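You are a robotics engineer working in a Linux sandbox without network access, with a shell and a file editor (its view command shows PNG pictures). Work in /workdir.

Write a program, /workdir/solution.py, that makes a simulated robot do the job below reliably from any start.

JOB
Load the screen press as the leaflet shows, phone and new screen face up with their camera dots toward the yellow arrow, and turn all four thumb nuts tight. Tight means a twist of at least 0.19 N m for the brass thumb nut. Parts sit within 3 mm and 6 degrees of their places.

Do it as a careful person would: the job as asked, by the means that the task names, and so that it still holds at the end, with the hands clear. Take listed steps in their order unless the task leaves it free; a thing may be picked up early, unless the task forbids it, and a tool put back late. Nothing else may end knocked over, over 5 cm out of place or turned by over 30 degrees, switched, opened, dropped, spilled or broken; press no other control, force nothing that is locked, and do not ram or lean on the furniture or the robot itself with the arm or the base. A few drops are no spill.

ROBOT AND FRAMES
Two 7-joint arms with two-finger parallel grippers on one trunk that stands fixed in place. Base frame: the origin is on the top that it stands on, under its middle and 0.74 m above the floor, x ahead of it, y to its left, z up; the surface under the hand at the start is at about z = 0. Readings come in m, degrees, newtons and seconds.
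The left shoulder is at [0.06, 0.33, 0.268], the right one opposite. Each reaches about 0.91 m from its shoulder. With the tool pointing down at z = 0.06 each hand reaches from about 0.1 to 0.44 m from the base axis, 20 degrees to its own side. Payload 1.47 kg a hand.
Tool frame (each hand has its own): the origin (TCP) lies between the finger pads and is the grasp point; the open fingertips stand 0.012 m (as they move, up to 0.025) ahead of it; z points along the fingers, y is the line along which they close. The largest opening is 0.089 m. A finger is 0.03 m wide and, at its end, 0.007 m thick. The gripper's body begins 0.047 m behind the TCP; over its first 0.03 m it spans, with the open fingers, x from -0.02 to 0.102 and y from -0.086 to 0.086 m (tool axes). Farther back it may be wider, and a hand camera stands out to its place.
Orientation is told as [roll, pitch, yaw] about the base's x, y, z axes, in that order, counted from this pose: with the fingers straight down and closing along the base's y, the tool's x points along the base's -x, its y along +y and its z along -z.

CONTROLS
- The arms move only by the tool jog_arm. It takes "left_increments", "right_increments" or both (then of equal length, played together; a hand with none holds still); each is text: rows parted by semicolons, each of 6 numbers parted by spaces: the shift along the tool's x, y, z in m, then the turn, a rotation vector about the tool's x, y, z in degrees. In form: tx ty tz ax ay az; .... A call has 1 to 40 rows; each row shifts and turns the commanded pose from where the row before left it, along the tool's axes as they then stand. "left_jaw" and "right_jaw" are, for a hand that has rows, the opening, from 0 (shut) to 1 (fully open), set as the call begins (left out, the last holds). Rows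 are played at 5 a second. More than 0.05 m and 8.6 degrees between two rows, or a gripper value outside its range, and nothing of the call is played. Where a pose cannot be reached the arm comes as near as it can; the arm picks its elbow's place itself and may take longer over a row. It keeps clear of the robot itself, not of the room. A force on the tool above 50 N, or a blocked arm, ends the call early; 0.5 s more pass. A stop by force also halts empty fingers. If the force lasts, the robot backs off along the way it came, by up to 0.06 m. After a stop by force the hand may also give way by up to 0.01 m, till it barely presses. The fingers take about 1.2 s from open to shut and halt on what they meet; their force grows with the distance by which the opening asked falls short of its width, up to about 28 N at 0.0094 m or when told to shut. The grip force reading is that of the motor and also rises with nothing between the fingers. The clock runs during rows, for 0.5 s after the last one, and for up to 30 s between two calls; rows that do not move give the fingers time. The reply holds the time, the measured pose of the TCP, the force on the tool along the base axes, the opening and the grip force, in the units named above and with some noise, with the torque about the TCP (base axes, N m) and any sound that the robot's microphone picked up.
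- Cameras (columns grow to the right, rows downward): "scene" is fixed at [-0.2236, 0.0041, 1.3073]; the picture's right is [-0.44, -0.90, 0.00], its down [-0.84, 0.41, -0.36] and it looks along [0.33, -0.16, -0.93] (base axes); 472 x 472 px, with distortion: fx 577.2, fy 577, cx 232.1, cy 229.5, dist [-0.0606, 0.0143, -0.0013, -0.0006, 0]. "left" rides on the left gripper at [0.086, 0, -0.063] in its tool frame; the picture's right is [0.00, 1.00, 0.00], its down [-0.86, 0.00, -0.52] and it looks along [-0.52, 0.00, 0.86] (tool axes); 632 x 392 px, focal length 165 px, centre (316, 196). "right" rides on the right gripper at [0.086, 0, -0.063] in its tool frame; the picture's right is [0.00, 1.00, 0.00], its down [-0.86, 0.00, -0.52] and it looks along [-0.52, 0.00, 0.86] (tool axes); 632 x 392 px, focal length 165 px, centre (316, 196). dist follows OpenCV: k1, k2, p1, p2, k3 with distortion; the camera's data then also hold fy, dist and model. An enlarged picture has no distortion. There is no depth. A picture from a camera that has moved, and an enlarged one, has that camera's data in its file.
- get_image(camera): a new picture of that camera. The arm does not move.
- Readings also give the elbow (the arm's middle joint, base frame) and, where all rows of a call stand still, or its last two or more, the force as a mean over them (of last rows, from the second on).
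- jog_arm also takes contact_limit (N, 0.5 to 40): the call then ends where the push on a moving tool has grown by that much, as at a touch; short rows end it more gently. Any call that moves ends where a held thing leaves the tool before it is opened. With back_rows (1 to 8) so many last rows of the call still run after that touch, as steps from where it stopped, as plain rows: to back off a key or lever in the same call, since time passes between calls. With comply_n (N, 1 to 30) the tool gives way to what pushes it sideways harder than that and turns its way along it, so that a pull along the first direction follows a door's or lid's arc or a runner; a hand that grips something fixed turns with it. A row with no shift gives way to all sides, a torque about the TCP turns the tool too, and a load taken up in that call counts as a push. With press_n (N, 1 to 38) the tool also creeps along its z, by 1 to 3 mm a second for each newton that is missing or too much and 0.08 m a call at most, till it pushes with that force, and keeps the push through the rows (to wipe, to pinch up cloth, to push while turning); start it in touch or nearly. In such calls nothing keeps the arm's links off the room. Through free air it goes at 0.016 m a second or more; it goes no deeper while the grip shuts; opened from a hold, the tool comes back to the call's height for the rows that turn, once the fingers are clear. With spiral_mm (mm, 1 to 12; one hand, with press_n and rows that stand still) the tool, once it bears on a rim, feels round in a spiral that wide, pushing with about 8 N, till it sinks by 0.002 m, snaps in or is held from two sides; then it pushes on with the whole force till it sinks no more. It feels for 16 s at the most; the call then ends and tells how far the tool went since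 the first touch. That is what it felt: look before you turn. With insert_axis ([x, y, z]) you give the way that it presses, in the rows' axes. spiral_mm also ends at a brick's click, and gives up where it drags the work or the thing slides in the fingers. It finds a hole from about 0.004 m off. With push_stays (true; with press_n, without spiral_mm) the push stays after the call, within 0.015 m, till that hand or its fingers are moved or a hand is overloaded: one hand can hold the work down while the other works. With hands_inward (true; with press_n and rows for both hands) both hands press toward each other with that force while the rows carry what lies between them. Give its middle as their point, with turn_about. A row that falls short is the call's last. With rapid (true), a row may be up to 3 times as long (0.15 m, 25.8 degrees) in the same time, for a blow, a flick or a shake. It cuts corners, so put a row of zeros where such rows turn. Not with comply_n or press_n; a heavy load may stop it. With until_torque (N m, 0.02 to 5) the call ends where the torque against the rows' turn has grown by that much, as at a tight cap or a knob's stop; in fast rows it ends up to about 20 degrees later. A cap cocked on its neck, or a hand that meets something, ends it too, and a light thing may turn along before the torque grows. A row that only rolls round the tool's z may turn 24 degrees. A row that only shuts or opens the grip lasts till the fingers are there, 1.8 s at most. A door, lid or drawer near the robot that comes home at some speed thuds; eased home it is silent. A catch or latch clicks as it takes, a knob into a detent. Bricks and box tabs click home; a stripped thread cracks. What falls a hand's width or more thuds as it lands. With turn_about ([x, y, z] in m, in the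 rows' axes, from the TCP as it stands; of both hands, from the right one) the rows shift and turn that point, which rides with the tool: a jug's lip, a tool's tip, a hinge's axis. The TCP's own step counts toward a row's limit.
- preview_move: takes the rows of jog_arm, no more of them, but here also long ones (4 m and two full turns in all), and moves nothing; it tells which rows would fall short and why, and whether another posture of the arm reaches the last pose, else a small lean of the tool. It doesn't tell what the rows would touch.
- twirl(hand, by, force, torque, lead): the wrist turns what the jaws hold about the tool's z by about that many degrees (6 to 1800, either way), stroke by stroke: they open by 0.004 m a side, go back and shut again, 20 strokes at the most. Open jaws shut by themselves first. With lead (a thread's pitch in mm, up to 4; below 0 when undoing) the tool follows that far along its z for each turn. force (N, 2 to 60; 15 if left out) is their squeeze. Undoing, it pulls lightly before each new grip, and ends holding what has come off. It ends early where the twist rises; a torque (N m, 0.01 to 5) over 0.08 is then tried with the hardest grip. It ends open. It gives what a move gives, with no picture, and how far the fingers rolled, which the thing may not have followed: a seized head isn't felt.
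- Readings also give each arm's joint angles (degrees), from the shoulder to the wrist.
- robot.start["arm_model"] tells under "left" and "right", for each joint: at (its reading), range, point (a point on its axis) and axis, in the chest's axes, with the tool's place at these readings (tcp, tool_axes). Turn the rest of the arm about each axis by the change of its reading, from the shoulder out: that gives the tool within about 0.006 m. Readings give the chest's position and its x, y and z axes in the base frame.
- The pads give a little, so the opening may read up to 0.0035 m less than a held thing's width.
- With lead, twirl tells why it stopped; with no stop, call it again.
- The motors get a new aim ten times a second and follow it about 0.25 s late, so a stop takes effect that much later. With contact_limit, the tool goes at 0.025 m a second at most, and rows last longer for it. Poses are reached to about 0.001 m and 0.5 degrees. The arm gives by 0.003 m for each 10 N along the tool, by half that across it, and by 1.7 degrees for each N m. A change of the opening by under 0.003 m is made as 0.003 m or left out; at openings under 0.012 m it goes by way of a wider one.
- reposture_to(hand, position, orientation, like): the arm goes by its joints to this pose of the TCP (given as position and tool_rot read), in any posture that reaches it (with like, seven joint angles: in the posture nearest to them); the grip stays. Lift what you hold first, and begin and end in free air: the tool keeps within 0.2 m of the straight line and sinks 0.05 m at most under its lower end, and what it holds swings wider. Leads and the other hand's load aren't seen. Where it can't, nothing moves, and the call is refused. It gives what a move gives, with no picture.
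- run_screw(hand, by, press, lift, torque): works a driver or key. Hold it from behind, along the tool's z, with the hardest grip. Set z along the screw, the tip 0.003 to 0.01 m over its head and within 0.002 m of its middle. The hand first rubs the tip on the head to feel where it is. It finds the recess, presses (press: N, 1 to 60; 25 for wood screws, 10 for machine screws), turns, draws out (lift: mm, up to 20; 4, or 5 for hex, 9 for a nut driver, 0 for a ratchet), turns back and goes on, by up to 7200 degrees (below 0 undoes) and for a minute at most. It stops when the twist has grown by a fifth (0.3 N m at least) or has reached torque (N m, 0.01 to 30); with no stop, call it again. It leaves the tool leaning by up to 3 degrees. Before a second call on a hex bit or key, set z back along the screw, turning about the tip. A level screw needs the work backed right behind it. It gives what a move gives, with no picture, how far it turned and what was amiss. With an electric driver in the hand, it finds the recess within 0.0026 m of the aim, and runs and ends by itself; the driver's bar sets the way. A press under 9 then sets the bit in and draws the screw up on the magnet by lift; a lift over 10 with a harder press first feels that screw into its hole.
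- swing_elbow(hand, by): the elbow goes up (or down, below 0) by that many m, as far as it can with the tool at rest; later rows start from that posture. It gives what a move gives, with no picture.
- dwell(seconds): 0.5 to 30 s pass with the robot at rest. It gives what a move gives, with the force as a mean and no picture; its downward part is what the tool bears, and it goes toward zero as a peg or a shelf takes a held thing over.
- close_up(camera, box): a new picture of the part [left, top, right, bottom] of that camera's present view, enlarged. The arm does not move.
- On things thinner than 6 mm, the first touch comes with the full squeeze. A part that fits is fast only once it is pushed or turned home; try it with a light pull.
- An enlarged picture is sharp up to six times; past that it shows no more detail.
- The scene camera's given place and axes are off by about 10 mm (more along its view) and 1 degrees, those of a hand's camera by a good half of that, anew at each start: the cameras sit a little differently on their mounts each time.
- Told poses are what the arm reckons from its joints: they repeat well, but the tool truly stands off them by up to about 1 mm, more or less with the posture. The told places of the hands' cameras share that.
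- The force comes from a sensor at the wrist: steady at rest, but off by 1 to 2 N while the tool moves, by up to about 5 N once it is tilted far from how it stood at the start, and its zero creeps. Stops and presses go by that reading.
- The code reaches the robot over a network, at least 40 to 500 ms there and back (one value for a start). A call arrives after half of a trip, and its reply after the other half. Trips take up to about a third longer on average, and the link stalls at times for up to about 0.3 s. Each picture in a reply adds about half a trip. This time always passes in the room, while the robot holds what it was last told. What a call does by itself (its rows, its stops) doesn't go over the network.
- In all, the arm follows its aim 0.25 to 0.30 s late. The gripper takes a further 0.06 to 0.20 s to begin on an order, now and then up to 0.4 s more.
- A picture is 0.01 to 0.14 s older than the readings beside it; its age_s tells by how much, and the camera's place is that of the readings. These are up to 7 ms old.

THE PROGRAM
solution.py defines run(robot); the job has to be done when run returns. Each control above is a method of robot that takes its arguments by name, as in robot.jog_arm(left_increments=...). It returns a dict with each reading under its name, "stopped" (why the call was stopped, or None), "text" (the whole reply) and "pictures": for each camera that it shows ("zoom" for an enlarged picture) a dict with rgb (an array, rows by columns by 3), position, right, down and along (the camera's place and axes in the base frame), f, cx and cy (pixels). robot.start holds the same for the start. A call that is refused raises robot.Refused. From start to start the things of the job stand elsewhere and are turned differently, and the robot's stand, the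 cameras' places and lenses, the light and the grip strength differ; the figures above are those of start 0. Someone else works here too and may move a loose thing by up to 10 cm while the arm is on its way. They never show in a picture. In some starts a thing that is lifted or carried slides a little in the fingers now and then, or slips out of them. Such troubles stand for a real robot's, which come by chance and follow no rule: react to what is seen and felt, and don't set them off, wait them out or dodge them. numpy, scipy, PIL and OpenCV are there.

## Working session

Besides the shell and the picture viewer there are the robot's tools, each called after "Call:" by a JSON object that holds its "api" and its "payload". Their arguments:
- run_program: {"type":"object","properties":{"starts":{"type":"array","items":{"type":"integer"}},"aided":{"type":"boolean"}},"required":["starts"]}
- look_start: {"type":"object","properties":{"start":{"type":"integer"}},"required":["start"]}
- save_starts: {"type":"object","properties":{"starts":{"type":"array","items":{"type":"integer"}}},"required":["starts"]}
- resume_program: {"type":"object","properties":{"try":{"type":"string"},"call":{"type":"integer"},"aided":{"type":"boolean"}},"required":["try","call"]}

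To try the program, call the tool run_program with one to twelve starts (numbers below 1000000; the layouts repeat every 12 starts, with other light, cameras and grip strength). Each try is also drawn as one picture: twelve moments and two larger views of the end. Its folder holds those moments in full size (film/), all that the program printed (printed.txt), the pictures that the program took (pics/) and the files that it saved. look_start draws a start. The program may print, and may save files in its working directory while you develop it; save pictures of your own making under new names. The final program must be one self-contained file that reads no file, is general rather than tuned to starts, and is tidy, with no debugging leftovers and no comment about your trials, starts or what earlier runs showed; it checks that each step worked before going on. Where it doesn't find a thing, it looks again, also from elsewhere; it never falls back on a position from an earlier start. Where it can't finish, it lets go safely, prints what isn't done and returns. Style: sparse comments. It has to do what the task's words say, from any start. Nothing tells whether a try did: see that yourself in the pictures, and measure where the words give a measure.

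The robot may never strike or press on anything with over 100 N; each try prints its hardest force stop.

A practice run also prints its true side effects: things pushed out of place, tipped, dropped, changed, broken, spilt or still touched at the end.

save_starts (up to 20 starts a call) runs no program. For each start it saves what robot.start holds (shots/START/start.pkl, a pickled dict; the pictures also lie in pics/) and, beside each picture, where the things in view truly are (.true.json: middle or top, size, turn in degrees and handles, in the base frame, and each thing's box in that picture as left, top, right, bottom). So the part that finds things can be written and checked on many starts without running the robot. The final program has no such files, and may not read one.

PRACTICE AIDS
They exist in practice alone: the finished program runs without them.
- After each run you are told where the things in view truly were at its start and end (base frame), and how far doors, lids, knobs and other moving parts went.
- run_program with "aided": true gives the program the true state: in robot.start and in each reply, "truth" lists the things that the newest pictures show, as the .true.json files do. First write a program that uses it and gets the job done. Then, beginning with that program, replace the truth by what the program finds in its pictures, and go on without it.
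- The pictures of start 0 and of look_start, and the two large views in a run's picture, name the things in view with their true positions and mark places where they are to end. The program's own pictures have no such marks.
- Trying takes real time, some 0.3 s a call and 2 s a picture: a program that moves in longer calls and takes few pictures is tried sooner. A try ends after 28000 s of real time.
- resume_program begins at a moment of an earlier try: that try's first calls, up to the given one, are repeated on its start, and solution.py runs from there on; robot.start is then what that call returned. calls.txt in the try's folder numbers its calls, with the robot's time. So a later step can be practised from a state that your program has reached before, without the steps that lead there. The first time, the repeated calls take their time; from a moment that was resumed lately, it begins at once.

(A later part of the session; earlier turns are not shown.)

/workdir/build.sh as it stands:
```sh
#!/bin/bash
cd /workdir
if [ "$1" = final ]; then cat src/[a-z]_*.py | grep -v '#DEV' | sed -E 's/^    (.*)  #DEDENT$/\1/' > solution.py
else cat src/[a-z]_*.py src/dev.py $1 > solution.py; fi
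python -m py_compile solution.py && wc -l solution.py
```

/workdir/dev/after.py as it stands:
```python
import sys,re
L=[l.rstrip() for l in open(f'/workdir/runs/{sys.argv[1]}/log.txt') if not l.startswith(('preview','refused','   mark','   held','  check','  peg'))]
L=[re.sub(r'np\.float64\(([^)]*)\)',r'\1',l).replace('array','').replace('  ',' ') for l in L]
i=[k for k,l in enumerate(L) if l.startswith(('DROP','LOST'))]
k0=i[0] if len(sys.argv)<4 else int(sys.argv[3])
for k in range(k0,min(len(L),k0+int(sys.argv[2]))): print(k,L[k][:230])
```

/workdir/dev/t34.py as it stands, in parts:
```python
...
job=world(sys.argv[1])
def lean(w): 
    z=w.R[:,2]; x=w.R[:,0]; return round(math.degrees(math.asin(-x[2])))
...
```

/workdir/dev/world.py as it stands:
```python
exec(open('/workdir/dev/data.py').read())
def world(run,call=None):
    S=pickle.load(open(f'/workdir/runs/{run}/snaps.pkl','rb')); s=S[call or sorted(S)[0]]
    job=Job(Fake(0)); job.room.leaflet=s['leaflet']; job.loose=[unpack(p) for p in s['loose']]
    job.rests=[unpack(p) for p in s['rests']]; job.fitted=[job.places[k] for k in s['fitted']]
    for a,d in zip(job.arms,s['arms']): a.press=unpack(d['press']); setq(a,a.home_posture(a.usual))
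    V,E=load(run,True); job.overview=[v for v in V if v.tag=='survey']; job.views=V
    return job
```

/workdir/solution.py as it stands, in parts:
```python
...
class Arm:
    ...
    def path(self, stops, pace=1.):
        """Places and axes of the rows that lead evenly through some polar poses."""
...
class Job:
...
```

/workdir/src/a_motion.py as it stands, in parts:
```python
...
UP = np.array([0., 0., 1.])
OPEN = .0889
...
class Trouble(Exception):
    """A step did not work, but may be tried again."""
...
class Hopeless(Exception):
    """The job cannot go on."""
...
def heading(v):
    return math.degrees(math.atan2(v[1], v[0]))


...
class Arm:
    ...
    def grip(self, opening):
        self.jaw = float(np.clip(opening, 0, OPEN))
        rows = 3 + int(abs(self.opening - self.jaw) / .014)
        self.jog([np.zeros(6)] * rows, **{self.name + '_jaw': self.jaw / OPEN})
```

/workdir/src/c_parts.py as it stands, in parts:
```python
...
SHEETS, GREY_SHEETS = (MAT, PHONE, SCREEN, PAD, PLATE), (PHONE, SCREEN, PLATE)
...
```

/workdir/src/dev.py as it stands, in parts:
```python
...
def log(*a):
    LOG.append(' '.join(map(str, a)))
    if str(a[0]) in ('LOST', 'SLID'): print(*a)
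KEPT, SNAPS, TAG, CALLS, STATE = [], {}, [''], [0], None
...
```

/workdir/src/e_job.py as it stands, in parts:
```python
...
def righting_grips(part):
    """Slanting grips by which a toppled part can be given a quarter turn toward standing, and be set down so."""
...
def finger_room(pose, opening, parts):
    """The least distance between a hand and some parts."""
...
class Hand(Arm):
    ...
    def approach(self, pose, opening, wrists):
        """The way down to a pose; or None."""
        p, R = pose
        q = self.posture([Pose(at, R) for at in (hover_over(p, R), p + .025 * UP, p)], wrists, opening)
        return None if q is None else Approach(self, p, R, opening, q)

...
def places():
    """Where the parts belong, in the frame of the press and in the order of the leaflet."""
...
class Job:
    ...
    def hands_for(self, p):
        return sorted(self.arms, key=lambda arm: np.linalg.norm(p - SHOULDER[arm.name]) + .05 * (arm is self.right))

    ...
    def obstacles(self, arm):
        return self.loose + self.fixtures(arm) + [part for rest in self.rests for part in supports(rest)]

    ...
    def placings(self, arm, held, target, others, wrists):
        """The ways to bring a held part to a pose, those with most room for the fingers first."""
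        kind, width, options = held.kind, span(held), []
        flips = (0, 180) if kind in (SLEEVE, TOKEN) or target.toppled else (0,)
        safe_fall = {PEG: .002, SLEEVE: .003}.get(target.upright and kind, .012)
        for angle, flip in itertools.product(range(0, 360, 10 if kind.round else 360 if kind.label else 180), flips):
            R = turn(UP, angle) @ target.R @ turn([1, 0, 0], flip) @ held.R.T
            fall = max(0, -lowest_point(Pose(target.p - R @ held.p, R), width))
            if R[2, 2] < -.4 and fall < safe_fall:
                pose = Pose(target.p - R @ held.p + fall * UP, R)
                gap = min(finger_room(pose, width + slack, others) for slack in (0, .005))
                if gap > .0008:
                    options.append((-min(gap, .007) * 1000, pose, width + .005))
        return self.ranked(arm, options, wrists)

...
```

```bash
cd /workdir && python dev/t34.py 033_start52 1 2>&1 | sed 's/np.float64//g; s/array//g'
```

```text
red peg 90 [0.274 0.16  0.004] left lean 35 usual [ 5.  0. 28.] 0.0s -> (([0.3  , 0.2  , 0.016]), (1.0), -55, 40, 'usual', (0.0)) 0.1s
white sleeve 90 [ 0.405 -0.351  0.007] right lean 0 usual [ 6. -0. 19.] 0.4s -> None 0.6s
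thumb nut 90 [0.128 0.003 0.013] left lean 15 usual [13. -0. 19.] 0.4s -> (([0.3  , 0.2  , 0.013]), (-0.0), 15, 60, 'usual', (-0.0)) 0.3s
thumb nut 180 [ 0.181 -0.39   0.006] right lean 0 usual [12. -0. 19.] 2.1s -> (([ 0.3  , -0.54 ,  0.006]), (-1.0), 0, 80, 'usual', (-0.0)) 0.6s
red peg 90 [ 0.408 -0.02   0.004] left lean 35 usual [ 5. -0. 28.] 0.0s -> (([0.3  , 0.2  , 0.015]), (1.0), -55, -140, 'usual', (-0.0)) 0.2s
job token 90 [ 0.275 -0.507  0.013] right lean 0 usual [ 0.  0. 19.] 0.3s -> None 0.8s
red peg 90 [ 0.353 -0.11   0.004] right lean 0 usual [12. -0. 21.] 0.3s -> None 0.7s
red peg 90 [ 0.139 -0.087  0.004] right lean 0 usual [ 0.  0. 21.] 0.3s -> None 0.7s
white sleeve 90 [ 0.298 -0.392  0.007] right lean 0 usual [ 0.  0. 19.] 0.5s -> None 0.5s
thumb nut 90 [ 0.356 -0.447  0.013] right lean 35 usual [-8. -0. 26.] 0.0s -> (([ 0.38 , -0.6  ,  0.006]), (1.0), -55, -70, 'usual', (-0.0)) 2.7s
thumb nut 180 [ 0.177 -0.535  0.006] right lean 0 usual [12. -0. 19.] 1.5s -> (([ 0.3  , -0.54 ,  0.006]), (-1.0), 0, 120, 'usual', (-0.0)) 0.6s
red peg 90 [0.378 0.101 0.004] left lean 15 usual [14. -0. 22.] 0.3s -> (([0.3  , 0.2  , 0.004]), (-0.0), 15, 30, 'usual', (-0.0)) 0.9s
job token 90 [ 0.202 -0.594  0.013] right lean 35 usual [-6.  0. 25.] 0.1s -> (([ 0.38 , -0.6  ,  0.008]), (-1.0), -55, -60, 'usual', (5.0)) 2.6s
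red peg 90 [0.336 0.068 0.004] left lean 35 usual [ 5. -0. 28.] 0.0s -> (([0.3  , 0.2  , 0.015]), (1.0), -55, 110, 'usual', (-0.0)) 0.2s
```

```bash
cd /workdir && sed -i 's/target.R @ turn(\[1, 0, 0\], flip) @ held.R.T/target.R @ turn([0, 1, 0], flip) @ held.R.T/' src/e_job.py && cat >> dev/t34.py <<'E'
    if abs(lean(way))<33:
        arm=job.hands_for(part.p)[0]; others=[o for o in job.obstacles(arm) if o.top>part.foot+.0015]
        print('      ',[(round(heading(ps.R[:,0])),lean(ps),round(1e3*finger_room(ps,kind.width+.008,others)),min(others,key=lambda o:finger_room(ps,kind.width+.008,[o])).kind.name[-5:],int(arm.approach(ps,kind.width+.008,arm.usual) is not None),int(arm.approach(ps,kind.width+.008,arm.unusual) is not None)) for c,ps in righting_grips(part)][:48:1 if tilt==90 else 6])
E
python dev/t34.py 033_start52 1 2>&1 | sed 's/np.float64//g; s/array//g'
```

```text
red peg 90 [0.274 0.16  0.004] left lean 35 usual [ 5.  0. 28.] 0.0s -> (([0.3  , 0.2  , 0.016]), (1.0), -55, 40, 'usual', (0.0)) 0.2s
white sleeve 90 [ 0.405 -0.351  0.007] right lean 0 usual [ 6. -0. 19.] 0.5s -> (([ 0.3  , -0.54 ,  0.007]), (-0.0), 0, 90, 'usual', (-0.0)) 0.7s
       [(152, 35, 0, 's bar', 1, 0), (-28, -55, -2, 's bar', 0, 0), (-28, 35, 7, 'rib', 0, 0), (152, -55, 11, 'rib', 0, 0)]
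thumb nut 90 [0.128 0.003 0.013] left lean 15 usual [13. -0. 19.] 0.4s -> (([0.3  , 0.2  , 0.013]), (0.0), 15, 60, 'usual', (0.0)) 0.2s
       [(-166, 35, 0, 'd mat', 0, 0), (14, -55, 0, 'd mat', 0, 0)]
thumb nut 180 [ 0.181 -0.39   0.006] right lean 0 usual [12. -0. 19.] 2.0s -> (([ 0.3  , -0.54 ,  0.006]), (-1.0), 0, 80, 'usual', (-0.0)) 0.6s
       [(-90, 35, -2, 'n pad', 1, 1), (-45, 35, -2, 'n pad', 1, 1), (0, 35, -2, 'n pad', 1, 1), (45, 35, -2, 'n pad', 1, 1), (90, 35, -2, 'n pad', 0, 0), (135, 35, -2, 'n pad', 0, 0), (-180, 35, -2, 'n pad', 0, 0), (-135, 35, -2, 'n pad', 0, 0)]
red peg 90 [ 0.408 -0.02   0.004] left lean 35 usual [ 5. -0. 28.] 0.0s -> (([0.3  , 0.2  , 0.015]), (1.0), -55, -140, 'usual', (-0.0)) 0.2s
job token 90 [ 0.275 -0.507  0.013] right lean 0 usual [ 0.  0. 19.] 0.3s -> (([ 0.3  , -0.54 ,  0.013]), (-0.0), 0, -140, 'usual', (-0.0)) 0.4s
       [(-136, 35, -4, 'plate', 1, 1), (44, -55, -4, 'plate', 0, 1), (44, 35, -3, 'plate', 1, 1), (-136, -55, -4, 'plate', 0, 1)]
red peg 90 [ 0.353 -0.11   0.004] right lean 0 usual [12. -0. 21.] 0.3s -> (([ 0.3  , -0.54 ,  0.004]), (-0.0), 0, 130, 'usual', (-0.0)) 0.6s
       [(-30, 35, -3, 'd peg', 0, 0), (150, -55, -4, 'd peg', 0, 0)]
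red peg 90 [ 0.139 -0.087  0.004] right lean 0 usual [ 0.  0. 21.] 0.3s -> (([ 0.3  , -0.54 ,  0.004]), (-0.0), 0, -170, 'usual', (-0.0)) 0.3s
       [(-53, 35, -6, 'press', 1, 0), (127, -55, -16, 'stud', 1, 1)]
white sleeve 90 [ 0.298 -0.392  0.007] right lean 0 usual [ 0.  0. 19.] 0.5s -> (([ 0.3  , -0.54 ,  0.007]), (-0.0), 0, 180, 'usual', (-0.0)) 0.4s
       [(-58, 35, 1, 's bar', 1, 1), (122, -55, 0, 's bar', 0, 1), (122, 35, 0, 'rib', 1, 0), (-58, -55, 1, 's bar', 0, 0)]
thumb nut 90 [ 0.356 -0.447  0.013] right lean 35 usual [-8. -0. 26.] 0.0s -> (([ 0.38 , -0.6  ,  0.006]), (1.0), -55, -70, 'usual', (-0.0)) 2.4s
thumb nut 180 [ 0.177 -0.535  0.006] right lean 0 usual [12. -0. 19.] 1.3s -> (([ 0.3  , -0.54 ,  0.006]), (-1.0), 0, 120, 'usual', (-0.0)) 0.5s
       [(-52, 35, -4, 'plate', 1, 1), (-7, 35, -4, 'plate', 1, 1), (38, 35, -4, 'plate', 1, 1), (83, 35, -3, 'plate', 1, 0), (128, 35, -4, 'plate', 0, 0), (173, 35, -4, 'plate', 1, 0), (-142, 35, -4, 'plate', 0, 1), (-97, 35, -3, 'plate', 0, 1)]
red peg 90 [0.378 0.101 0.004] left lean 15 usual [14. -0. 22.] 0.2s -> (([0.3  , 0.2  , 0.004]), (0.0), 15, 30, 'usual', (-0.0)) 0.4s
       [(170, 35, -2, 'leeve', 1, 1), (-10, -55, 0, 'leeve', 0, 0)]
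job token 90 [ 0.202 -0.594  0.013] right lean 35 usual [-6.  0. 25.] 0.1s -> (([ 0.38 , -0.6  ,  0.008]), (-1.0), -55, -60, 'usual', (5.0)) 2.9s
red peg 90 [0.336 0.068 0.004] left lean 35 usual [ 5. -0. 28.] 0.0s -> (([0.3  , 0.2  , 0.015]), (1.0), -55, 110, 'usual', (-0.0)) 0.2s
```

```bash
cd /workdir && cat > dev/drops.py <<'E'

RNG, DROP, CHANCE = [None], [None], .4
_pick, _follow, _follow_up, _search = Job.pick, Arm.follow, Job.follow_up, Job.search
def let_fall(arm, places=(), axes=()):
    jaw = arm.jaw
    log('DROP', arm.held.kind.name, arm.p.round(3), 'call', CALLS[0])
    _follow(arm, places, axes, 4, **{arm.name + '_jaw': (arm.opening + .012) / OPEN}); arm.grip(jaw)
    arm.reply['stopped'] = 'forced drop'
def pick(self, part, place):
    if RNG[0] is None: RNG[0] = np.random.default_rng(int(self.robot.start['pictures'].get('scene', dict(rgb=np.ones(1)))['rgb'].sum()))
    DROP[0] = None
    arm = _pick(self, part, place)
    if place and not getattr(place, 'dropped', False) and not part.astray:
        place.dropped = True
        if RNG[0].random() < CHANCE:
            u = RNG[0].random()
            if u < .25: let_fall(arm); raise Trouble('forced drop')
            DROP[0] = RNG[0].random() if u < .9 else 1.
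    return arm
def follow(self, places, axes, rest=1, **o):
    if self.held and DROP[0] is not None and len(places) > 2 and not o and min(p[2] for p in places) > .11:
        n = max(1, round(DROP[0] * len(places))); DROP[0] = None
        _follow(self, places[:n], axes[:n], 0); let_fall(self, places[n:n + 2], axes[n:n + 2]); return self.reply
    return _follow(self, places, axes, rest, **o)
def follow_up(self, clue):
    _follow_up(self, clue)
    T = self.hands_for(clue.p)[0].eye.truth or []
    log('  truth', [(t['centre'], t['tilt']) for t in T if clue.kind.name.split()[-1] in t['name'] and np.abs((t['centre'] - clue.p)[:2]).max() < clue.reach])
def search(self, kind):
    if self.searches[kind]:
        log('GIVEN UP', kind.name); print('GIVEN UP', kind.name)
        self.searches[kind] = 0
        self.places.remove([p for p in self.todo if p.kind is kind][-1])
        if kind in SHEETS: raise Hopeless('given up')
    else:
        _search(self, kind); self.clues = self.clues[:8]
Job.pick, Arm.follow, Job.follow_up, Job.search = pick, follow, follow_up, search
Job.tighten = lambda self, nut: 0
Job.tighten_all = lambda self: 0
E
./build.sh dev/drops.py
```

```text
2059 solution.py
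```

Call:
{"api": "run_program", "payload": {"starts": [70], "aided": true}}

```text
start 70: the program ran to its end; ended at 2161 s after 1262 calls; force stops 0; side effects: none; picture: runs/035_start70/film.png
truly, at the start (base frame, m): blue bed mat middle [0.195, -0.041, 0.015], turned -91.0 degrees; purple phone body middle [0.198, 0.049, 0.017], turned -91.0 degrees; new glass screen middle [0.195, -0.295, 0.014], turned -92.0 degrees; yellow cushion pad middle [0.192, -0.384, 0.015], turned -92.0 degrees; silver pressure plate middle [0.188, -0.474, 0.017], turned -92.0 degrees; white spacer sleeve middle [0.099, -0.069, 0.012], turned 10.0 degrees; red stop peg middle [0.298, 0.224, 0.016], turned -61.0 degrees; white spacer sleeve middle [0.041, 0.109, 0.012], turned -167.0 degrees; red stop peg middle [0.332, 0.119, 0.016], turned 155.0 degrees; white spacer sleeve middle [0.405, 0.084, 0.012], turned 166.0 degrees; green cross bar middle [0.303, -0.337, 0.017], turned -90.0 degrees; green cross bar middle [0.345, -0.337, 0.017], turned -90.0 degrees; orange job token middle [0.295, 0.174, 0.016], turned -78.0 degrees; brass thumb nut middle [0.398, -0.523, 0.007], turned 166.0 degrees; brass thumb nut middle [0.294, -0.577, 0.007], turned 69.0 degrees; brass thumb nut middle [0.364, -0.178, 0.007], turned 84.0 degrees
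truly, at the end (base frame, m): blue bed mat middle [0.232, -0.171, 0.018], turned 90.0 degrees; purple phone body middle [0.227, -0.072, 0.013], turned 83.0 degrees; new glass screen middle [0.195, -0.295, 0.014], turned -92.0 degrees; yellow cushion pad middle [0.192, -0.384, 0.015], turned -92.0 degrees; silver pressure plate middle [0.188, -0.474, 0.017], turned -92.0 degrees; red stop peg middle [0.206, -0.205, 0.022], turned 125.0 degrees; white spacer sleeve middle [0.099, -0.069, 0.012], turned 10.0 degrees; red stop peg middle [0.299, -0.154, 0.022], turned -103.0 degrees; white spacer sleeve middle [0.041, 0.109, 0.012], turned -167.0 degrees; red stop peg middle [0.258, -0.138, 0.022], turned 48.0 degrees; white spacer sleeve middle [0.076, -0.023, 0.012], turned -92.0 degrees; red stop peg middle [0.165, -0.19, 0.022], turned 134.0 degrees; white spacer sleeve middle [0.405, 0.084, 0.012], turned 166.0 degrees; green cross bar middle [0.303, -0.337, 0.017], turned -90.0 degrees; green cross bar middle [0.346, -0.336, 0.017], turned -90.0 degrees; orange job token middle [0.295, 0.174, 0.016], turned -78.0 degrees
LOST red peg [ 0.2005 -0.2     0.1251]
LOST bed mat [ 0.2185 -0.1191  0.1243]
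LOST bed mat [ 0.2853 -0.5883  0.1242]
LOST phone [ 0.23   -0.1472  0.1256]
LOST bed mat [ 0.322  -0.2789  0.1247]
LOST bed mat [ 0.2312 -0.1718  0.0719]
GIVEN UP phone
Stopped: given up. Not done: 1 x new screen, 1 x cushion pad, 1 x pressure plate, 4 x white sleeve, 2 x cross bar, 4 x thumb nut, 1 x job token.
Counter({'forced drop': 3, 'stopped in row 25 (right hand): the held t': 1, 'stopped in row 21 (right hand): the held t': 1, 'stopped in row 3 (right hand): the held th': 1})
```

```bash
cd /workdir; python dev/after.py 035_start70 150 | cut -c1-250
```

```text
14 DROP red peg [ 0.19 -0.19  0.126] call 148
15 TROUBLE forced drop
16 LOST red peg [ 0.2005 -0.2   0.1251]
17 search red peg [ 0.2  -0.2  0.125] 3 call 160 [(([ 0.1921, -0.1931, 0.0315]), ([0., 0., 1.]), 0.86, True), (([ 0.1921, -0.1931, 0.0315]), ([0., 0., 1.]), 0.86, True), (([ 0.1921, -0.1931, 0.0315]), ([0., 0., 1.]), 0.86, True), (([
18  truth [([0.193, -0.193, 0.032], 0), ([0.165, -0.19, 0.022], 0)]
19 over red peg [ 0.192 -0.193 0.032] 3 call 170 [(([ 0.192 , -0.1931, 0.0315]), ([0., 0., 1.]), 0.81, True), (([ 0.192 , -0.193 , 0.0315]), ([0., 0., 1.]), 0.81, True), (([ 0.192 , -0.193 , 0.0315]), ([0., 0., 1.]), 0.81, True), (([
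20  truth [([0.193, -0.193, 0.032], 0), ([0.165, -0.19, 0.022], 0)]
21 red peg [ 0.192 -0.193 0.032] [0. 0. 1.] 0.81 try 1 call 170
22  take right [-90. -0.  0.] [ 0.  0. 24.3] 0.008 0.0208 False [114. -19. -56. 156. 154. -38. -10.]
23  aside right [ 0.24 -0.56  0.016] [0. 0. 1.] [170.  0. -0.] [ 0.6 -0.2 -0.4] [-0.1 0.1 1.5] call 187
24 over red peg [ 0.24 -0.56  0.016] 3 call 198 [(([ 0.2396, -0.5594, 0.0155]), ([0., 0., 1.]), 0.7, True), (([ 0.2396, -0.5593, 0.0155]), ([0., 0., 1.]), 0.7, True)]
25  truth [([0.24, -0.561, 0.016], 0)]
26 PRESS [ 0.2312 -0.1723 0.016 ] -0.1 0.96 2
27 AUDIT 4 []
28 red peg [ 0.24 -0.559 0.015] [0. 0. 1.] 0.7 try 1 call 216
29  seen right [ 0.2395 -0.5594 0.0158] [-0.1 -0.  0.3] 0.84 2 1
30  near [135.  0. -0.] [-0.1 0.5 -0.5] 0.84 [ 0.1 0.1 -0.2] 0.73 [ 60. -54. -89. 142. 114. -63. 62.]
31   lower True [-0.1 -0.5 9.6] [-0.6 -1.1 0.2]
32   spiral [-1.1 -0.6 0.6] [-1. -1.6 7.1] it sank and bears again, or i
33  seated -140 [133. -28. -73. 162. 130. -38. 65.]
34 red peg [0.331 0.118 0.016] [0. 0. 1.] 0.78 try 1 call 253
35  seen left [0.3317 0.1188 0.0164] [0.6 0.4 0.8] 0.75 2 1
36  near [-30.  0.  0.] [ 0.8 -0.6 -0.5] 0.76 [ 0.1 -0.1 -1. ] 0.64 [ 49. -6. -11. 154. -2. 32. 10.]
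37   lower True [ 0.3 -0.2 9.4] [0.1 0.1 0.1]
38   spiral [-0.1 0.7 0. ] [-0.4 1.1 7.8]
39  seated -140 [ 65. 23.  2. 120. -2. 37. -71.]
40 red peg [0.296 0.225 0.015] [0. 0. 1.] 0.79 try 1 call 285
41  seen left [0.2976 0.2243 0.0159] [ 1.3 -0.7 0.5] 0.74 2 1
42  near [-15. -0.  0.] [ 0.6 -0.2 -0.2] 0.79 [ 0.1 -0. -0.5] 0.7 [ 21. -23.  4. 170.  3. 33.  7.]
43   lower True [-0.2 0.3 0.1] [1.1 1.8 0.8]
44  seated -50 [ 47. 29. 18. 111. -13. 42. 23.]
45 bed mat [ 0.195 -0.042 0.014] [0. 0. 1.] 0.87 try 1 call 317
46  seen left [ 0.1958 -0.0416 0.014 ] [ 0.9 0.2 -0.4] 0.83 2 1
47  near [-1. 0. 0.] [-0.  0.2 0.2] 0.73 [-0.1 0.1 -0.1] 0.79 [ 34.  7. 35. 144. -8. 31. 74.]
48 DROP bed mat [ 0.204 -0.068 0.125] call 357
49 TROUBLE forced drop
50 LOST bed mat [ 0.2185 -0.1191 0.1243]
51 search bed mat [ 0.218 -0.119 0.124] 3 call 371 [(([ 0.2091, -0.086 , 0.0179]), ([-0.01, 0.1 , 0.99]), 0.85, True), (([ 0.2092, -0.0863, 0.0175]), ([0., 0., 1.]), 0.79, True), (([ 0.2092, -0.0863, 0.0175]), ([0., 0., 1.]), 0.79, T
52  truth [([0.21, -0.085, 0.016], 4)]
53 over bed mat [ 0.209 -0.086 0.018] 3 call 380 [(([ 0.209 , -0.0855, 0.0163]), ([0. , 0.08, 1. ]), 0.77, True), (([ 0.2089, -0.0856, 0.0175]), ([0., 0., 1.]), 0.67, True), (([ 0.2149, -0.0856, 0.0175]), ([0., 0., 1.]), 0.5, True)]
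54  truth [([0.21, -0.085, 0.016], 4)]
55 PRESS [ 0.2312 -0.1723 0.016 ] -0.1 0.92 2
56 AUDIT 4 []
57 bed mat [ 0.209 -0.086 0.016] [0.  0.08 1. ] 0.77 try 1 call 398
58  take right [179. -5.  0.] [-0. 0. 19.] 0.058 0.0707 True [175. -56. -92. 140. 115. -67. 129.]
59 STOP 412 jog_arm stopped in row 25 (right hand): the held thing left the tool; the commanded pose is now the measured one
60 TROUBLE stopped in row 25 (right hand): the held thing left the tool; the commanded pose is now the measured one
61 LOST bed mat [ 0.2853 -0.5883 0.1242]
62 search bed mat [ 0.285 -0.588 0.124] 3 call 422 [(([ 0.3089, -0.5755, 0.0162]), ([ 0.25, -0.02, 0.97]), 0.75, True), (([ 0.3088, -0.5756, 0.0162]), ([ 0.26, -0.02, 0.97]), 0.75, True), (([ 0.3106, -0.5745, 0.026 ]), ([0.18, 0.33, 
63  truth [([0.309, -0.576, 0.014], 12)]
64 over bed mat [ 0.309 -0.576 0.016] 3 call 431 [(([ 0.3077, -0.5747, 0.0129]), ([ 0.2 , -0. , 0.98]), 0.79, True), (([ 0.3077, -0.5747, 0.0129]), ([ 0.2 , -0. , 0.98]), 0.79, True), (([ 0.3077, -0.5747, 0.0129]), ([ 0.2 , -0. , 0.9
65  truth [([0.309, -0.576, 0.014], 12)]
66 bed mat [ 0.308 -0.575 0.013] [ 0.2 -0.  0.98] 0.79 try 1 call 431
67  take right [-178.  0.  12.] [ 0. -0. 19.] 0.0581 0.071 False [ 93. -50. -112. 118. 124. -68.  10.]
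68  aside right [ 0.22 -0.64  0.002] [0. 0. 1.] [-180.  -0.  -0.] [ 0.  0.1 -0.2] [ 0.2 -0.7 0.5] call 452
69 over bed mat [ 0.22 -0.64  0.002] 3 call 463 [(([ 0.2207, -0.6393, 0.0015]), ([0., 0., 1.]), 0.88, True), (([ 0.2082, -0.6393, 0.0015]), ([0., 0., 1.]), 0.54, True), (([ 0.2467, -0.6394, 0.0015]), ([0., 0., 1.]), 0.42, True), (([ 
70  truth [([0.221, -0.641, 0.002], 0)]
71 bed mat [ 0.221 -0.639 0.001] [0. 0. 1.] 0.88 try 1 call 463
72  take right [180. -0. -0.] [ 0.  0. 20.4] 0.058 0.071 True [ 62. -48. -104. 128. 119. -56.  -4.]
73   lower True [-0.3 0.2 0.4] [-0.3 0.1 0.5]
74  seated 0 [149. -50. -87. 156. 111. -55. -60.]
75 phone [0.197 0.048 0.016] [0. 0. 1.] 0.88 try 1 call 494
76  seen left [0.1979 0.0483 0.0165] [1.1 0.1 0.2] 0.88 2 1
77  near [-1. -0. -0.] [-0.1 0.1 0.6] 0.91 [-0.1 0.  0.2] 0.86 [ 36. -10. 31. 160. 11. 29. 55.]
78 DROP phone [ 0.227 -0.098 0.124] call 518
79 TROUBLE forced drop
80 LOST phone [ 0.23  -0.1472 0.1256]
81 search phone [ 0.23 -0.147 0.126] 3 call 532 []
82  truth [([0.227, -0.072, 0.013], 161)]
83 PRESS [ 0.2312 -0.1719 0.016 ] 0.1 0.93 2
84 AUDIT 4 [('bed mat', ([0.  , 0.  , 0.002])), ('red peg', ([-0.066, -0.018, 0.006])), ('red peg', ([0.026, 0.034, 0.006])), ('red peg', ([0.066, 0.018, 0.006]))]
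85 search red peg [ 0.231 -0.172 0.016] 3 call 559 [(([ 0.297 , -0.155 , 0.0265]), ([-0.05, 0.1 , 0.99]), 0.63, True), (([ 0.2953, -0.1553, 0.031 ]), ([-0.1 , 0.1 , 0.99]), 0.62, True), (([ 0.2554, -0.1383, 0.0276]), ([ 0.07, -0.06, 
86  truth [([0.206, -0.206, 0.022], 0), ([0.299, -0.154, 0.022], 0), ([0.258, -0.138, 0.022], 0), ([0.165, -0.19, 0.022], 0)]
87 over red peg [ 0.297 -0.155 0.027] 3 call 568 [(([ 0.297 , -0.1531, 0.0205]), ([0., 0., 1.]), 0.53, True), (([ 0.297 , -0.1531, 0.0205]), ([0., 0., 1.]), 0.53, True), (([ 0.297 , -0.1531, 0.0205]), ([0., 0., 1.]), 0.53, True), (([
88  truth [([0.299, -0.154, 0.022], 0), ([0.258, -0.138, 0.022], 0)]
89 over red peg [ 0.295 -0.155 0.031] 3 call 577 [(([ 0.2976, -0.1532, 0.0205]), ([0., 0., 1.]), 0.5, False), (([ 0.2976, -0.1532, 0.0205]), ([0., 0., 1.]), 0.5, False), (([ 0.2562, -0.1362, 0.0218]), ([ 0.05, -0.13, 0.99]), 0.45, Tr
90  truth [([0.299, -0.154, 0.022], 0), ([0.258, -0.138, 0.022], 0)]
91 over red peg [ 0.255 -0.138 0.028] 3 call 586 [(([ 0.2988, -0.1539, 0.0221]), ([-0.1 , 0.06, 0.99]), 0.52, False), (([ 0.2987, -0.1536, 0.0217]), ([-0.09, 0.03, 1. ]), 0.51, False), (([ 0.298 , -0.1534, 0.0205]), ([0., 0., 1.]), 0
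92  truth [([0.206, -0.206, 0.022], 0), ([0.299, -0.154, 0.022], 0), ([0.258, -0.138, 0.022], 0)]
93 over red peg [ 0.165 -0.188 0.028] 3 call 595 [(([ 0.1639, -0.1888, 0.0216]), ([ 0.05, -0.13, 0.99]), 0.46, True), (([ 0.1639, -0.1888, 0.0216]), ([ 0.04, -0.13, 0.99]), 0.42, True), (([ 0.2054, -0.2052, 0.0205]), ([0., 0., 1.]), 
94  truth [([0.206, -0.206, 0.022], 0), ([0.165, -0.19, 0.022], 0)]
95 over red peg [ 0.255 -0.139 0.028] 3 call 604 [(([ 0.2979, -0.1533, 0.0205]), ([0., 0., 1.]), 0.5, False), (([ 0.2979, -0.1532, 0.0205]), ([0., 0., 1.]), 0.5, False), (([ 0.2979, -0.1533, 0.0205]), ([0., 0., 1.]), 0.5, False), (([
96  truth [([0.206, -0.206, 0.022], 0), ([0.299, -0.154, 0.022], 0), ([0.258, -0.138, 0.022], 0)]
97 over red peg [ 0.255 -0.138 0.026] 3 call 613 [(([ 0.2977, -0.1534, 0.0205]), ([0., 0., 1.]), 0.49, False), (([ 0.2977, -0.1534, 0.0205]), ([0., 0., 1.]), 0.49, False), (([ 0.2567, -0.1368, 0.0218]), ([ 0.03, -0.09, 1. ]), 0.47, T
98  truth [([0.206, -0.206, 0.022], 0), ([0.299, -0.154, 0.022], 0), ([0.258, -0.138, 0.022], 0)]
99 over red peg [ 0.246 -0.308 0.03 ] 3 call 622 []
100  truth []
101 search red peg [ 0.231 -0.172 0.016] 3 call 631 [(([ 0.2973, -0.1551, 0.0257]), ([-0.06, 0.11, 0.99]), 0.62, False), (([ 0.2034, -0.2061, 0.0214]), ([0.13, 0.05, 0.99]), 0.56, False), (([ 0.2554, -0.1384, 0.026 ]), ([ 0.06, -0.04,
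102  truth [([0.206, -0.206, 0.022], 0), ([0.299, -0.154, 0.022], 0), ([0.258, -0.138, 0.022], 0), ([0.165, -0.19, 0.022], 0)]
103 over red peg [ 0.255 -0.138 0.026] 3 call 640 [(([ 0.2978, -0.1534, 0.0205]), ([0., 0., 1.]), 0.49, False), (([ 0.2979, -0.1541, 0.0217]), ([-0.02, 0.08, 1. ]), 0.49, False), (([ 0.2572, -0.1365, 0.0215]), ([-0.01, -0.1 , 1. ]), 0
104  truth [([0.206, -0.206, 0.022], 0), ([0.299, -0.154, 0.022], 0), ([0.258, -0.138, 0.022], 0)]
105 over red peg [ 0.248 -0.312 0.013] 3 call 649 []
106  truth []
107 over red peg [ 0.255 -0.138 0.026] 3 call 658 [(([ 0.2977, -0.1534, 0.0205]), ([0., 0., 1.]), 0.5, False), (([ 0.2977, -0.1534, 0.0205]), ([0., 0., 1.]), 0.5, False), (([ 0.2977, -0.1534, 0.0205]), ([0., 0., 1.]), 0.49, False), ((
108  truth [([0.206, -0.206, 0.022], 0), ([0.299, -0.154, 0.022], 0), ([0.258, -0.138, 0.022], 0)]
109 over red peg [ 0.17 -0.189 0.047] 3 call 667 [(([ 0.2054, -0.205 , 0.0205]), ([0., 0., 1.]), 0.44, False), (([ 0.2055, -0.205 , 0.0205]), ([0., 0., 1.]), 0.43, False), (([ 0.1644, -0.1898, 0.0205]), ([0., 0., 1.]), 0.4, True), (([
110  truth [([0.206, -0.206, 0.022], 0), ([0.165, -0.19, 0.022], 0)]
111 search red peg [ 0.231 -0.172 0.016] 3 call 676 [(([ 0.2551, -0.1386, 0.0269]), ([ 0.07, -0.06, 1. ]), 0.58, True), (([ 0.2035, -0.2056, 0.0239]), ([0.13, 0.02, 0.99]), 0.58, False), (([ 0.2957, -0.1555, 0.0291]), ([-0.1 , 0.09, 0
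112  truth [([0.206, -0.206, 0.022], 0), ([0.299, -0.154, 0.022], 0), ([0.258, -0.138, 0.022], 0), ([0.165, -0.19, 0.022], 0)]
113 over red peg [ 0.255 -0.139 0.027] 3 call 685 [(([ 0.2977, -0.1533, 0.0205]), ([0., 0., 1.]), 0.53, False), (([ 0.2977, -0.1533, 0.0205]), ([0., 0., 1.]), 0.52, False), (([ 0.2977, -0.1534, 0.0205]), ([0., 0., 1.]), 0.51, False), 
114  truth [([0.206, -0.206, 0.022], 0), ([0.299, -0.154, 0.022], 0), ([0.258, -0.138, 0.022], 0)]
115 over red peg [ 0.255 -0.139 0.025] 3 call 694 [(([ 0.2978, -0.1533, 0.0205]), ([0., 0., 1.]), 0.52, False), (([ 0.2978, -0.1533, 0.0205]), ([0., 0., 1.]), 0.51, False), (([ 0.2978, -0.1533, 0.0205]), ([0., 0., 1.]), 0.51, False), 
116  truth [([0.206, -0.206, 0.022], 0), ([0.299, -0.154, 0.022], 0), ([0.258, -0.138, 0.022], 0)]
117 over red peg [ 0.248 -0.305 0.03 ] 3 call 703 []
118  truth []
119 over red peg [ 0.248 -0.317 0.017] 3 call 712 []
120  truth []
121 bed mat [ 0.231 -0.172 0.018] [0. 0. 1.] 0.0 try 1 call 712
122  take right [ 0. -0. -0.] [ 0.  0. 20.4] 0.058 0.0707 True [147. -59. -81. 156. 112. -65. -60.]
123   touched -0.3 [ 0.5 0.9 -3.7] [-0.9 -0.8 0.4]
124  aside right [ 0.22 -0.64  0.002] [0. 0. 1.] [180.  0.  0.] [-0.8 -0.3 -0.7] [-0.6 -1.1 0.2] call 751
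125 over bed mat [ 0.22 -0.64  0.002] 3 call 762 [(([ 0.2189, -0.6396, 0.0015]), ([0., 0., 1.]), 0.87, True), (([ 0.2189, -0.6396, 0.0015]), ([0., 0., 1.]), 0.87, True), (([ 0.2325, -0.6397, 0.0015]), ([0., 0., 1.]), 0.52, True), (([ 
126  truth [([0.22, -0.642, 0.002], 0)]
127 PRESS [ 0.2312 -0.1723 0.016 ] -0.1 0.92 2
128 AUDIT 4 []
129 search red peg [ 0.24 -0.56  0.016] 3 call 789 []
130  truth []
131 search red peg [ 0.19 -0.51 0. ] 3 call 798 []
132  truth []
133 search red peg [ 0.19 -0.7  0. ] 3 call 807 []
134  truth []
135 search red peg [ 0.38 -0.51 0. ] 3 call 816 []
136  truth []
137 search red peg [ 0.38 -0.7  0. ] 3 call 825 []
138  truth []
139 search red peg [ 0.19 -0.32 0. ] 3 call 834 [(([ 0.1646, -0.1906, 0.0239]), ([0., 0., 1.]), 0.66, False), (([ 0.1646, -0.1906, 0.0238]), ([0., 0., 1.]), 0.66, False), (([ 0.1646, -0.1906, 0.0238]), ([0., 0., 1.]), 0.65, False), ((
140  truth [([0.206, -0.206, 0.022], 0), ([0.165, -0.19, 0.022], 0)]
141 search red peg [ 0.  -0.51 0. ] 3 call 849 []
142  truth []
143 search red peg [ 0.38 -0.32 0. ] 3 call 858 [(([ 0.4547, -0.2437, 0.0118]), ([-0.26, -0.43, 0.87]), 0.53, True), (([ 0.4527, -0.2467, 0.0185]), ([-0.27, -0.27, 0.92]), 0.52, True), (([ 0.2599, -0.3163, 0.0336]), ([0.53, 0.22, 0.82
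144  truth []
145 over red peg [ 0.455 -0.244 0.012] 3 call 867 []
146  truth []
147 over red peg [ 0.453 -0.247 0.019] 3 call 876 []
148  truth []
149 over red peg [ 0.26 -0.316 0.034] 3 call 885 []
150  truth []
151 over red peg [ 0.216 -0.212 0.031] 3 call 894 [(([ 0.2572, -0.1373, 0.0225]), ([-0.03, -0.09, 1. ]), 0.59, True), (([ 0.1642, -0.1897, 0.0205]), ([0., 0., 1.]), 0.58, False), (([ 0.1642, -0.1897, 0.0205]), ([0., 0., 1.]), 0.58, Fa
152  truth [([0.206, -0.206, 0.022], 0), ([0.165, -0.19, 0.022], 0)]
153 bed mat [ 0.219 -0.64  0.001] [0. 0. 1.] 0.87 try 1 call 894
154  take right [179. -0. -0.] [ 0.  0. 20.4] 0.058 0.071 True [ 61. -50. -103. 129. 118. -57.  -3.]
155 STOP 912 jog_arm stopped in row 21 (right hand): the held thing left the tool; the commanded pose is now the measured one
156 TROUBLE stopped in row 21 (right hand): the held thing left the tool; the commanded pose is now the measured one
157 LOST bed mat [ 0.322 -0.2789 0.1247]
158 search bed mat [ 0.322 -0.279 0.125] 3 call 922 [(([ 0.3402, -0.2937, 0.0233]), ([0., 0., 1.]), 0.74, True), (([ 0.3402, -0.2937, 0.0233]), ([0., 0., 1.]), 0.74, True), (([ 0.3443, -0.302 , 0.0262]), ([0., 0., 1.]), 0.46, True), (
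159  truth [([0.341, -0.295, 0.023], 0)]
160 over bed mat [ 0.34 -0.294 0.023] 3 call 931 [(([ 0.3403, -0.2936, 0.0215]), ([0., 0., 1.]), 0.68, True), (([ 0.3403, -0.2936, 0.0215]), ([0., 0., 1.]), 0.68, True), (([ 0.3437, -0.2999, 0.0213]), ([0., 0., 1.]), 0.43, True), (([ 
161  truth [([0.341, -0.295, 0.023], 0)]
162 PRESS [ 0.2308 -0.1719 0.016 ] 0.1 0.92 2
163 AUDIT 4 []
```

```bash
cd /workdir && for r in 031_start1 032_start48 032_start49 033_start50 033_start55 033_start61 034_start62 034_start69 035_start70; do echo $r $(stat -c '%y' runs/$r/solution.py | cut -c12-19) $(stat -c '%y' runs/$r/calls.txt | cut -c12-19) $(wc -l < runs/$r/calls.txt) $(grep -c close_up runs/$r/calls.txt) $(tail -1 runs/$r/calls.txt); done; ls -la --time-style=full-iso runs/035_start70 runs/035_start70/pics | head -30; python dev/after.py 035_start70 30 164 | cut -c1-200
```

```text
031_start1 08:11:03 00:00:00 150 0 150 348.9 s jog_arm
032_start48 08:28:03 00:00:00 1198 224 1198 2214.5 s jog_arm
032_start49 08:28:03 00:00:00 1090 205 1090 2035.7 s jog_arm
033_start50 09:15:43 00:00:00 3091 671 3091 4907.3 s jog_arm
033_start55 09:15:21 00:00:00 2408 286 2408 4073.7 s jog_arm
033_start61 09:14:59 00:00:00 2351 320 2351 4161.0 s jog_arm
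034_start62 10:23:04 00:00:00 873 173 873 1310.7 s jog_arm
034_start69 10:23:07 00:00:00 795 163 795 1060.3 s jog_arm
035_start70 11:32:18 00:00:00 1262 296 1262 2161.0 s jog_arm
runs/035_start70:
total 88368
drwxr-xr-x  4 agent agent     4096 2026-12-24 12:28:50.593519205 +0000 .
drwxr-xr-x 77 agent agent     4096 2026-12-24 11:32:18.785671527 +0000 ..
-rw-r--r--  1 agent agent    28109 1970-01-01 00:00:00.000000000 +0000 calls.txt
drwxr-xr-x  2 agent agent     4096 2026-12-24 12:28:50.425519212 +0000 film
-rw-r--r--  1 agent agent  1235549 1970-01-01 00:00:00.000000000 +0000 film.png
-rw-r--r--  1 agent agent    48315 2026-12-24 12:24:37.912011443 +0000 log.txt
drwxr-xr-x  2 agent agent    20480 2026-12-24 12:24:32.107880888 +0000 pics
-rw-r--r--  1 agent agent      567 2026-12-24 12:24:37.912011443 +0000 printed.txt
-rw-r--r--  1 agent agent   302560 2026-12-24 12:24:38.001530548 +0000 snaps.pkl
-rw-r--r--  1 agent agent   106224 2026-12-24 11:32:18.794341548 +0000 solution.py
-rw-r--r--  1 agent agent 88723502 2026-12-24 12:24:37.997530548 +0000 views.pkl

runs/035_start70/pics:
total 88164
drwxr-xr-x 2 agent agent  20480 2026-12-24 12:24:32.107880888 +0000 .
drwxr-xr-x 4 agent agent   4096 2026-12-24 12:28:50.593519205 +0000 ..
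-rw-r--r-- 1 agent agent    197 1970-01-01 00:00:00.000000000 +0000 000_left.json
-rw-r--r-- 1 agent agent 345419 1970-01-01 00:00:00.000000000 +0000 000_left.png
-rw-r--r-- 1 agent agent    196 1970-01-01 00:00:00.000000000 +0000 000_right.json
-rw-r--r-- 1 agent agent 299987 1970-01-01 00:00:00.000000000 +0000 000_right.png
-rw-r--r-- 1 agent agent    277 1970-01-01 00:00:00.000000000 +0000 000_scene.json
-rw-r--r-- 1 agent agent 308005 1970-01-01 00:00:00.000000000 +0000 000_scene.png
-rw-r--r-- 1 agent agent    199 1970-01-01 00:00:00.000000000 +0000 006_zoom.json
-rw-r--r-- 1 agent agent 326431 1970-01-01 00:00:00.000000000 +0000 006_zoom.png
-rw-r--r-- 1 agent agent    198 1970-01-01 00:00:00.000000000 +0000 009_zoom.json
-rw-r--r-- 1 agent agent 323450 1970-01-01 00:00:00.000000000 +0000 009_zoom.png
-rw-r--r-- 1 agent agent    198 1970-01-01 00:00:00.000000000 +0000 012_zoom.json
-rw-r--r-- 1 agent agent 324800 1970-01-01 00:00:00.000000000 +0000 012_zoom.png
164 bed mat [ 0.34 -0.294 0.022] [0. 0. 1.] 0.68 try 1 call 949
165  take right [118.  0.  0.] [ 0. 0. 19.] 0.058 0.071 True [120. -33. -96. 141. 132. -46. 122.]
166   touched 1.6 [ 0.3 0.5 -1.9] [-0.2 -0.3 1.4]
167 STOP 968 jog_arm stopped in row 3 (right hand): the held thing left the tool; the commanded pose is now the measured one
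168 TROUBLE stopped in row 3 (right hand): the held thing left the tool; the commanded pose is now the measured one
169 LOST bed mat [ 0.2312 -0.1718 0.0719]
170 search bed mat [ 0.231 -0.172 0.072] 3 call 979 [(([ 0.2324, -0.1719, 0.0175]), ([0., 0., 1.]), 0.73, True), (([ 0.2324, -0.1719, 0.0175]), ([0., 0., 1.]), 0.73, True), (([ 0.2324, -0.172 , 0.0175
171  truth [([0.233, -0.172, 0.018], 0)]
172 over bed mat [ 0.232 -0.172 0.017] 3 call 988 [(([ 0.2322, -0.1719, 0.0186]), ([0.01, 0.01, 1. ]), 0.76, True), (([ 0.232 , -0.1718, 0.0175]), ([0., 0., 1.]), 0.75, True), (([ 0.2248, -0.1717, 0.0
173  truth [([0.233, -0.172, 0.018], 0)]
174 PRESS [ 0.2312 -0.1719 0.016 ] 0.1 0.95 2
175 AUDIT 4 [('bed mat', ([0.  , 0.  , 0.002])), ('red peg', ([-0.066, -0.018, 0.006])), ('red peg', ([0.026, 0.034, 0.006]))]
176 search red peg [ 0.231 -0.172 0.016] 3 call 1015 [(([ 0.2973, -0.1531, 0.0321]), ([-0.01, -0.1 , 0.99]), 0.62, False), (([ 0.2986, -0.1543, 0.028 ]), ([-0.01, 0.09, 1. ]), 0.61, False), (([ 0.2561
177  truth [([0.206, -0.205, 0.022], 0), ([0.3, -0.154, 0.023], 6), ([0.258, -0.138, 0.022], 0), ([0.165, -0.19, 0.022], 0)]
178 over red peg [ 0.256 -0.138 0.023] 3 call 1024 [(([ 0.2565, -0.1365, 0.0218]), ([ 0.02, -0.1 , 0.99]), 0.47, True), (([ 0.299 , -0.1538, 0.0225]), ([0.07, 0.07, 1. ]), 0.46, False), (([ 0.299 , -0
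179  truth [([0.206, -0.205, 0.022], 0), ([0.3, -0.154, 0.023], 6), ([0.258, -0.138, 0.022], 0)]
180 over red peg [ 0.255 -0.139 0.032] 3 call 1033 [(([ 0.2563, -0.1366, 0.0222]), ([ 0.04, -0.1 , 0.99]), 0.49, True), (([ 0.2989, -0.1535, 0.0247]), ([0., 0., 1.]), 0.39, False)]
181  truth [([0.206, -0.205, 0.022], 0), ([0.3, -0.154, 0.023], 6), ([0.258, -0.138, 0.022], 0)]
182 over red peg [ 0.255 -0.139 0.032] 3 call 1042 [(([ 0.2994, -0.1533, 0.0235]), ([0., 0., 1.]), 0.53, False), (([ 0.2995, -0.1533, 0.0235]), ([0., 0., 1.]), 0.52, False), (([ 0.2567, -0.1374, 0.022
183  truth [([0.206, -0.205, 0.022], 0), ([0.3, -0.154, 0.023], 6), ([0.258, -0.138, 0.022], 0)]
184 over red peg [ 0.166 -0.188 0.025] 3 call 1051 [(([ 0.2058, -0.2048, 0.0205]), ([0., 0., 1.]), 0.51, False), (([ 0.2058, -0.2048, 0.0205]), ([0., 0., 1.]), 0.51, False), (([ 0.2058, -0.2048, 0.020
185  truth [([0.206, -0.205, 0.022], 0), ([0.165, -0.19, 0.022], 0)]
186 search red peg [ 0.231 -0.172 0.016] 3 call 1060 [(([ 0.2555, -0.138 , 0.025 ]), ([ 0.09, -0.03, 1. ]), 0.6, False), (([ 0.2985, -0.1545, 0.0267]), ([0. , 0.09, 1. ]), 0.59, False), (([ 0.2547, -0
187  truth [([0.206, -0.205, 0.022], 0), ([0.3, -0.154, 0.023], 6), ([0.258, -0.138, 0.022], 0), ([0.165, -0.19, 0.022], 0)]
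188 over red peg [ 0.165 -0.189 0.026] 3 call 1069 [(([ 0.1646, -0.1897, 0.0205]), ([0., 0., 1.]), 0.45, True), (([ 0.1646, -0.1898, 0.0205]), ([0., 0., 1.]), 0.44, True), (([ 0.2056, -0.2048, 0.0205]
189  truth [([0.206, -0.205, 0.022], 0), ([0.165, -0.19, 0.022], 0)]
190 over red peg [ 0.247 -0.315 0.02 ] 3 call 1078 []
191  truth []
192 bed mat [ 0.231 -0.172 0.018] [0. 0. 1.] 0.0 try 1 call 1078
193  take right [-0. -0. 0.] [ 0.  0. 20.4] 0.058 0.071 True [147. -60. -81. 156. 111. -66. -59.]
```

```bash
cd /workdir && for r in runs/03[2345]*; do echo $r $(stat -c '%y' $r/solution.py | cut -c12-19) $(stat -c '%y' $r/printed.txt | cut -c12-19) $(wc -l < $r/calls.txt) $(grep -c close_up $r/calls.txt) $(tail -1 $r/calls.txt | cut -d' ' -f2); done; cat > dev/t35.py <<'E'
import sys,collections,os,numpy as np
L=[l.split() for l in open(f'runs/{sys.argv[1]}/calls.txt')]; L=[l for l in L if l[0].isdigit()]
t=np.array([float(l[1]) for l in L]); d=np.diff(t,prepend=0)
c=collections.defaultdict(list)
for k in range(1,len(L)): c[L[k-1][3],L[k][3]].append(d[k])
for k,v in c.items(): print(k,len(v),round(sum(v)),round(max(v),1))
P=sorted((int(f[:f.index('_')]),os.path.getmtime(f'runs/{sys.argv[1]}/pics/'+f)) for f in os.listdir(f'runs/{sys.argv[1]}/pics') if f.endswith('png'))
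print(P[:2],P[-1])
E
python dev/t35.py 035_start70; nproc; uptime
```

```text
runs/032_start48 08:28:03 09:07:59 1198 224 2214.5
runs/032_start49 08:28:03 09:05:03 1090 205 2035.7
runs/033_start50 09:15:43 10:10:07 3091 671 4907.3
runs/033_start51 09:14:59 09:41:06 1539 195 2229.1
runs/033_start52 09:15:23 09:58:41 1796 511 3597.3
runs/033_start53 09:15:46 09:28:49 506 134 929.3
runs/033_start54 09:15:42 09:26:01 469 113 702.0
runs/033_start55 09:15:21 09:58:14 2408 286 4073.7
runs/033_start56 09:15:44 09:25:56 416 95 687.1
runs/033_start57 09:15:01 09:41:53 1622 207 2247.2
runs/033_start58 09:15:20 09:24:01 383 83 593.6
runs/033_start59 09:15:00 09:23:51 367 83 552.5
runs/033_start60 09:15:22 09:24:24 346 54 602.6
runs/033_start61 09:14:59 09:58:44 2351 320 4161.0
runs/034_start62 10:23:04 10:45:30 873 173 1310.7
runs/034_start63 10:23:44 10:43:41 752 160 1155.2
runs/034_start64 10:23:38 10:41:45 710 150 1019.9
runs/034_start65 10:23:07 10:40:13 709 149 934.7
runs/034_start66 10:23:06 10:43:14 739 158 1171.3
runs/034_start67 10:23:45 10:45:03 874 170 1201.7
runs/034_start68 10:23:42 10:42:10 763 164 1026.1
runs/034_start69 10:23:07 10:42:09 795 163 1060.3
runs/035_start70 11:32:18 12:24:37 1262 296 2161.0
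('preview_move', 'jog_arm') 314 1352 8.7
('jog_arm', 'preview_move') 50 9 0.4
('jog_arm', 'close_up') 292 37 0.3
('close_up', 'preview_move') 256 243 7.0
('preview_move', 'preview_move') 51 7 0.4
('jog_arm', 'reposture_to') 7 13 4.0
('reposture_to', 'preview_move') 7 1 0.2
('jog_arm', 'jog_arm') 244 409 17.7
('close_up', 'jog_arm') 36 88 12.1
('close_up', 'close_up') 4 1 0.3
[(0, 0.0), (0, 0.0)] (1327, 0.0)
2
 12:29:59 up  8:37,  0 users,  load average: 0.02, 0.05, 0.07
```

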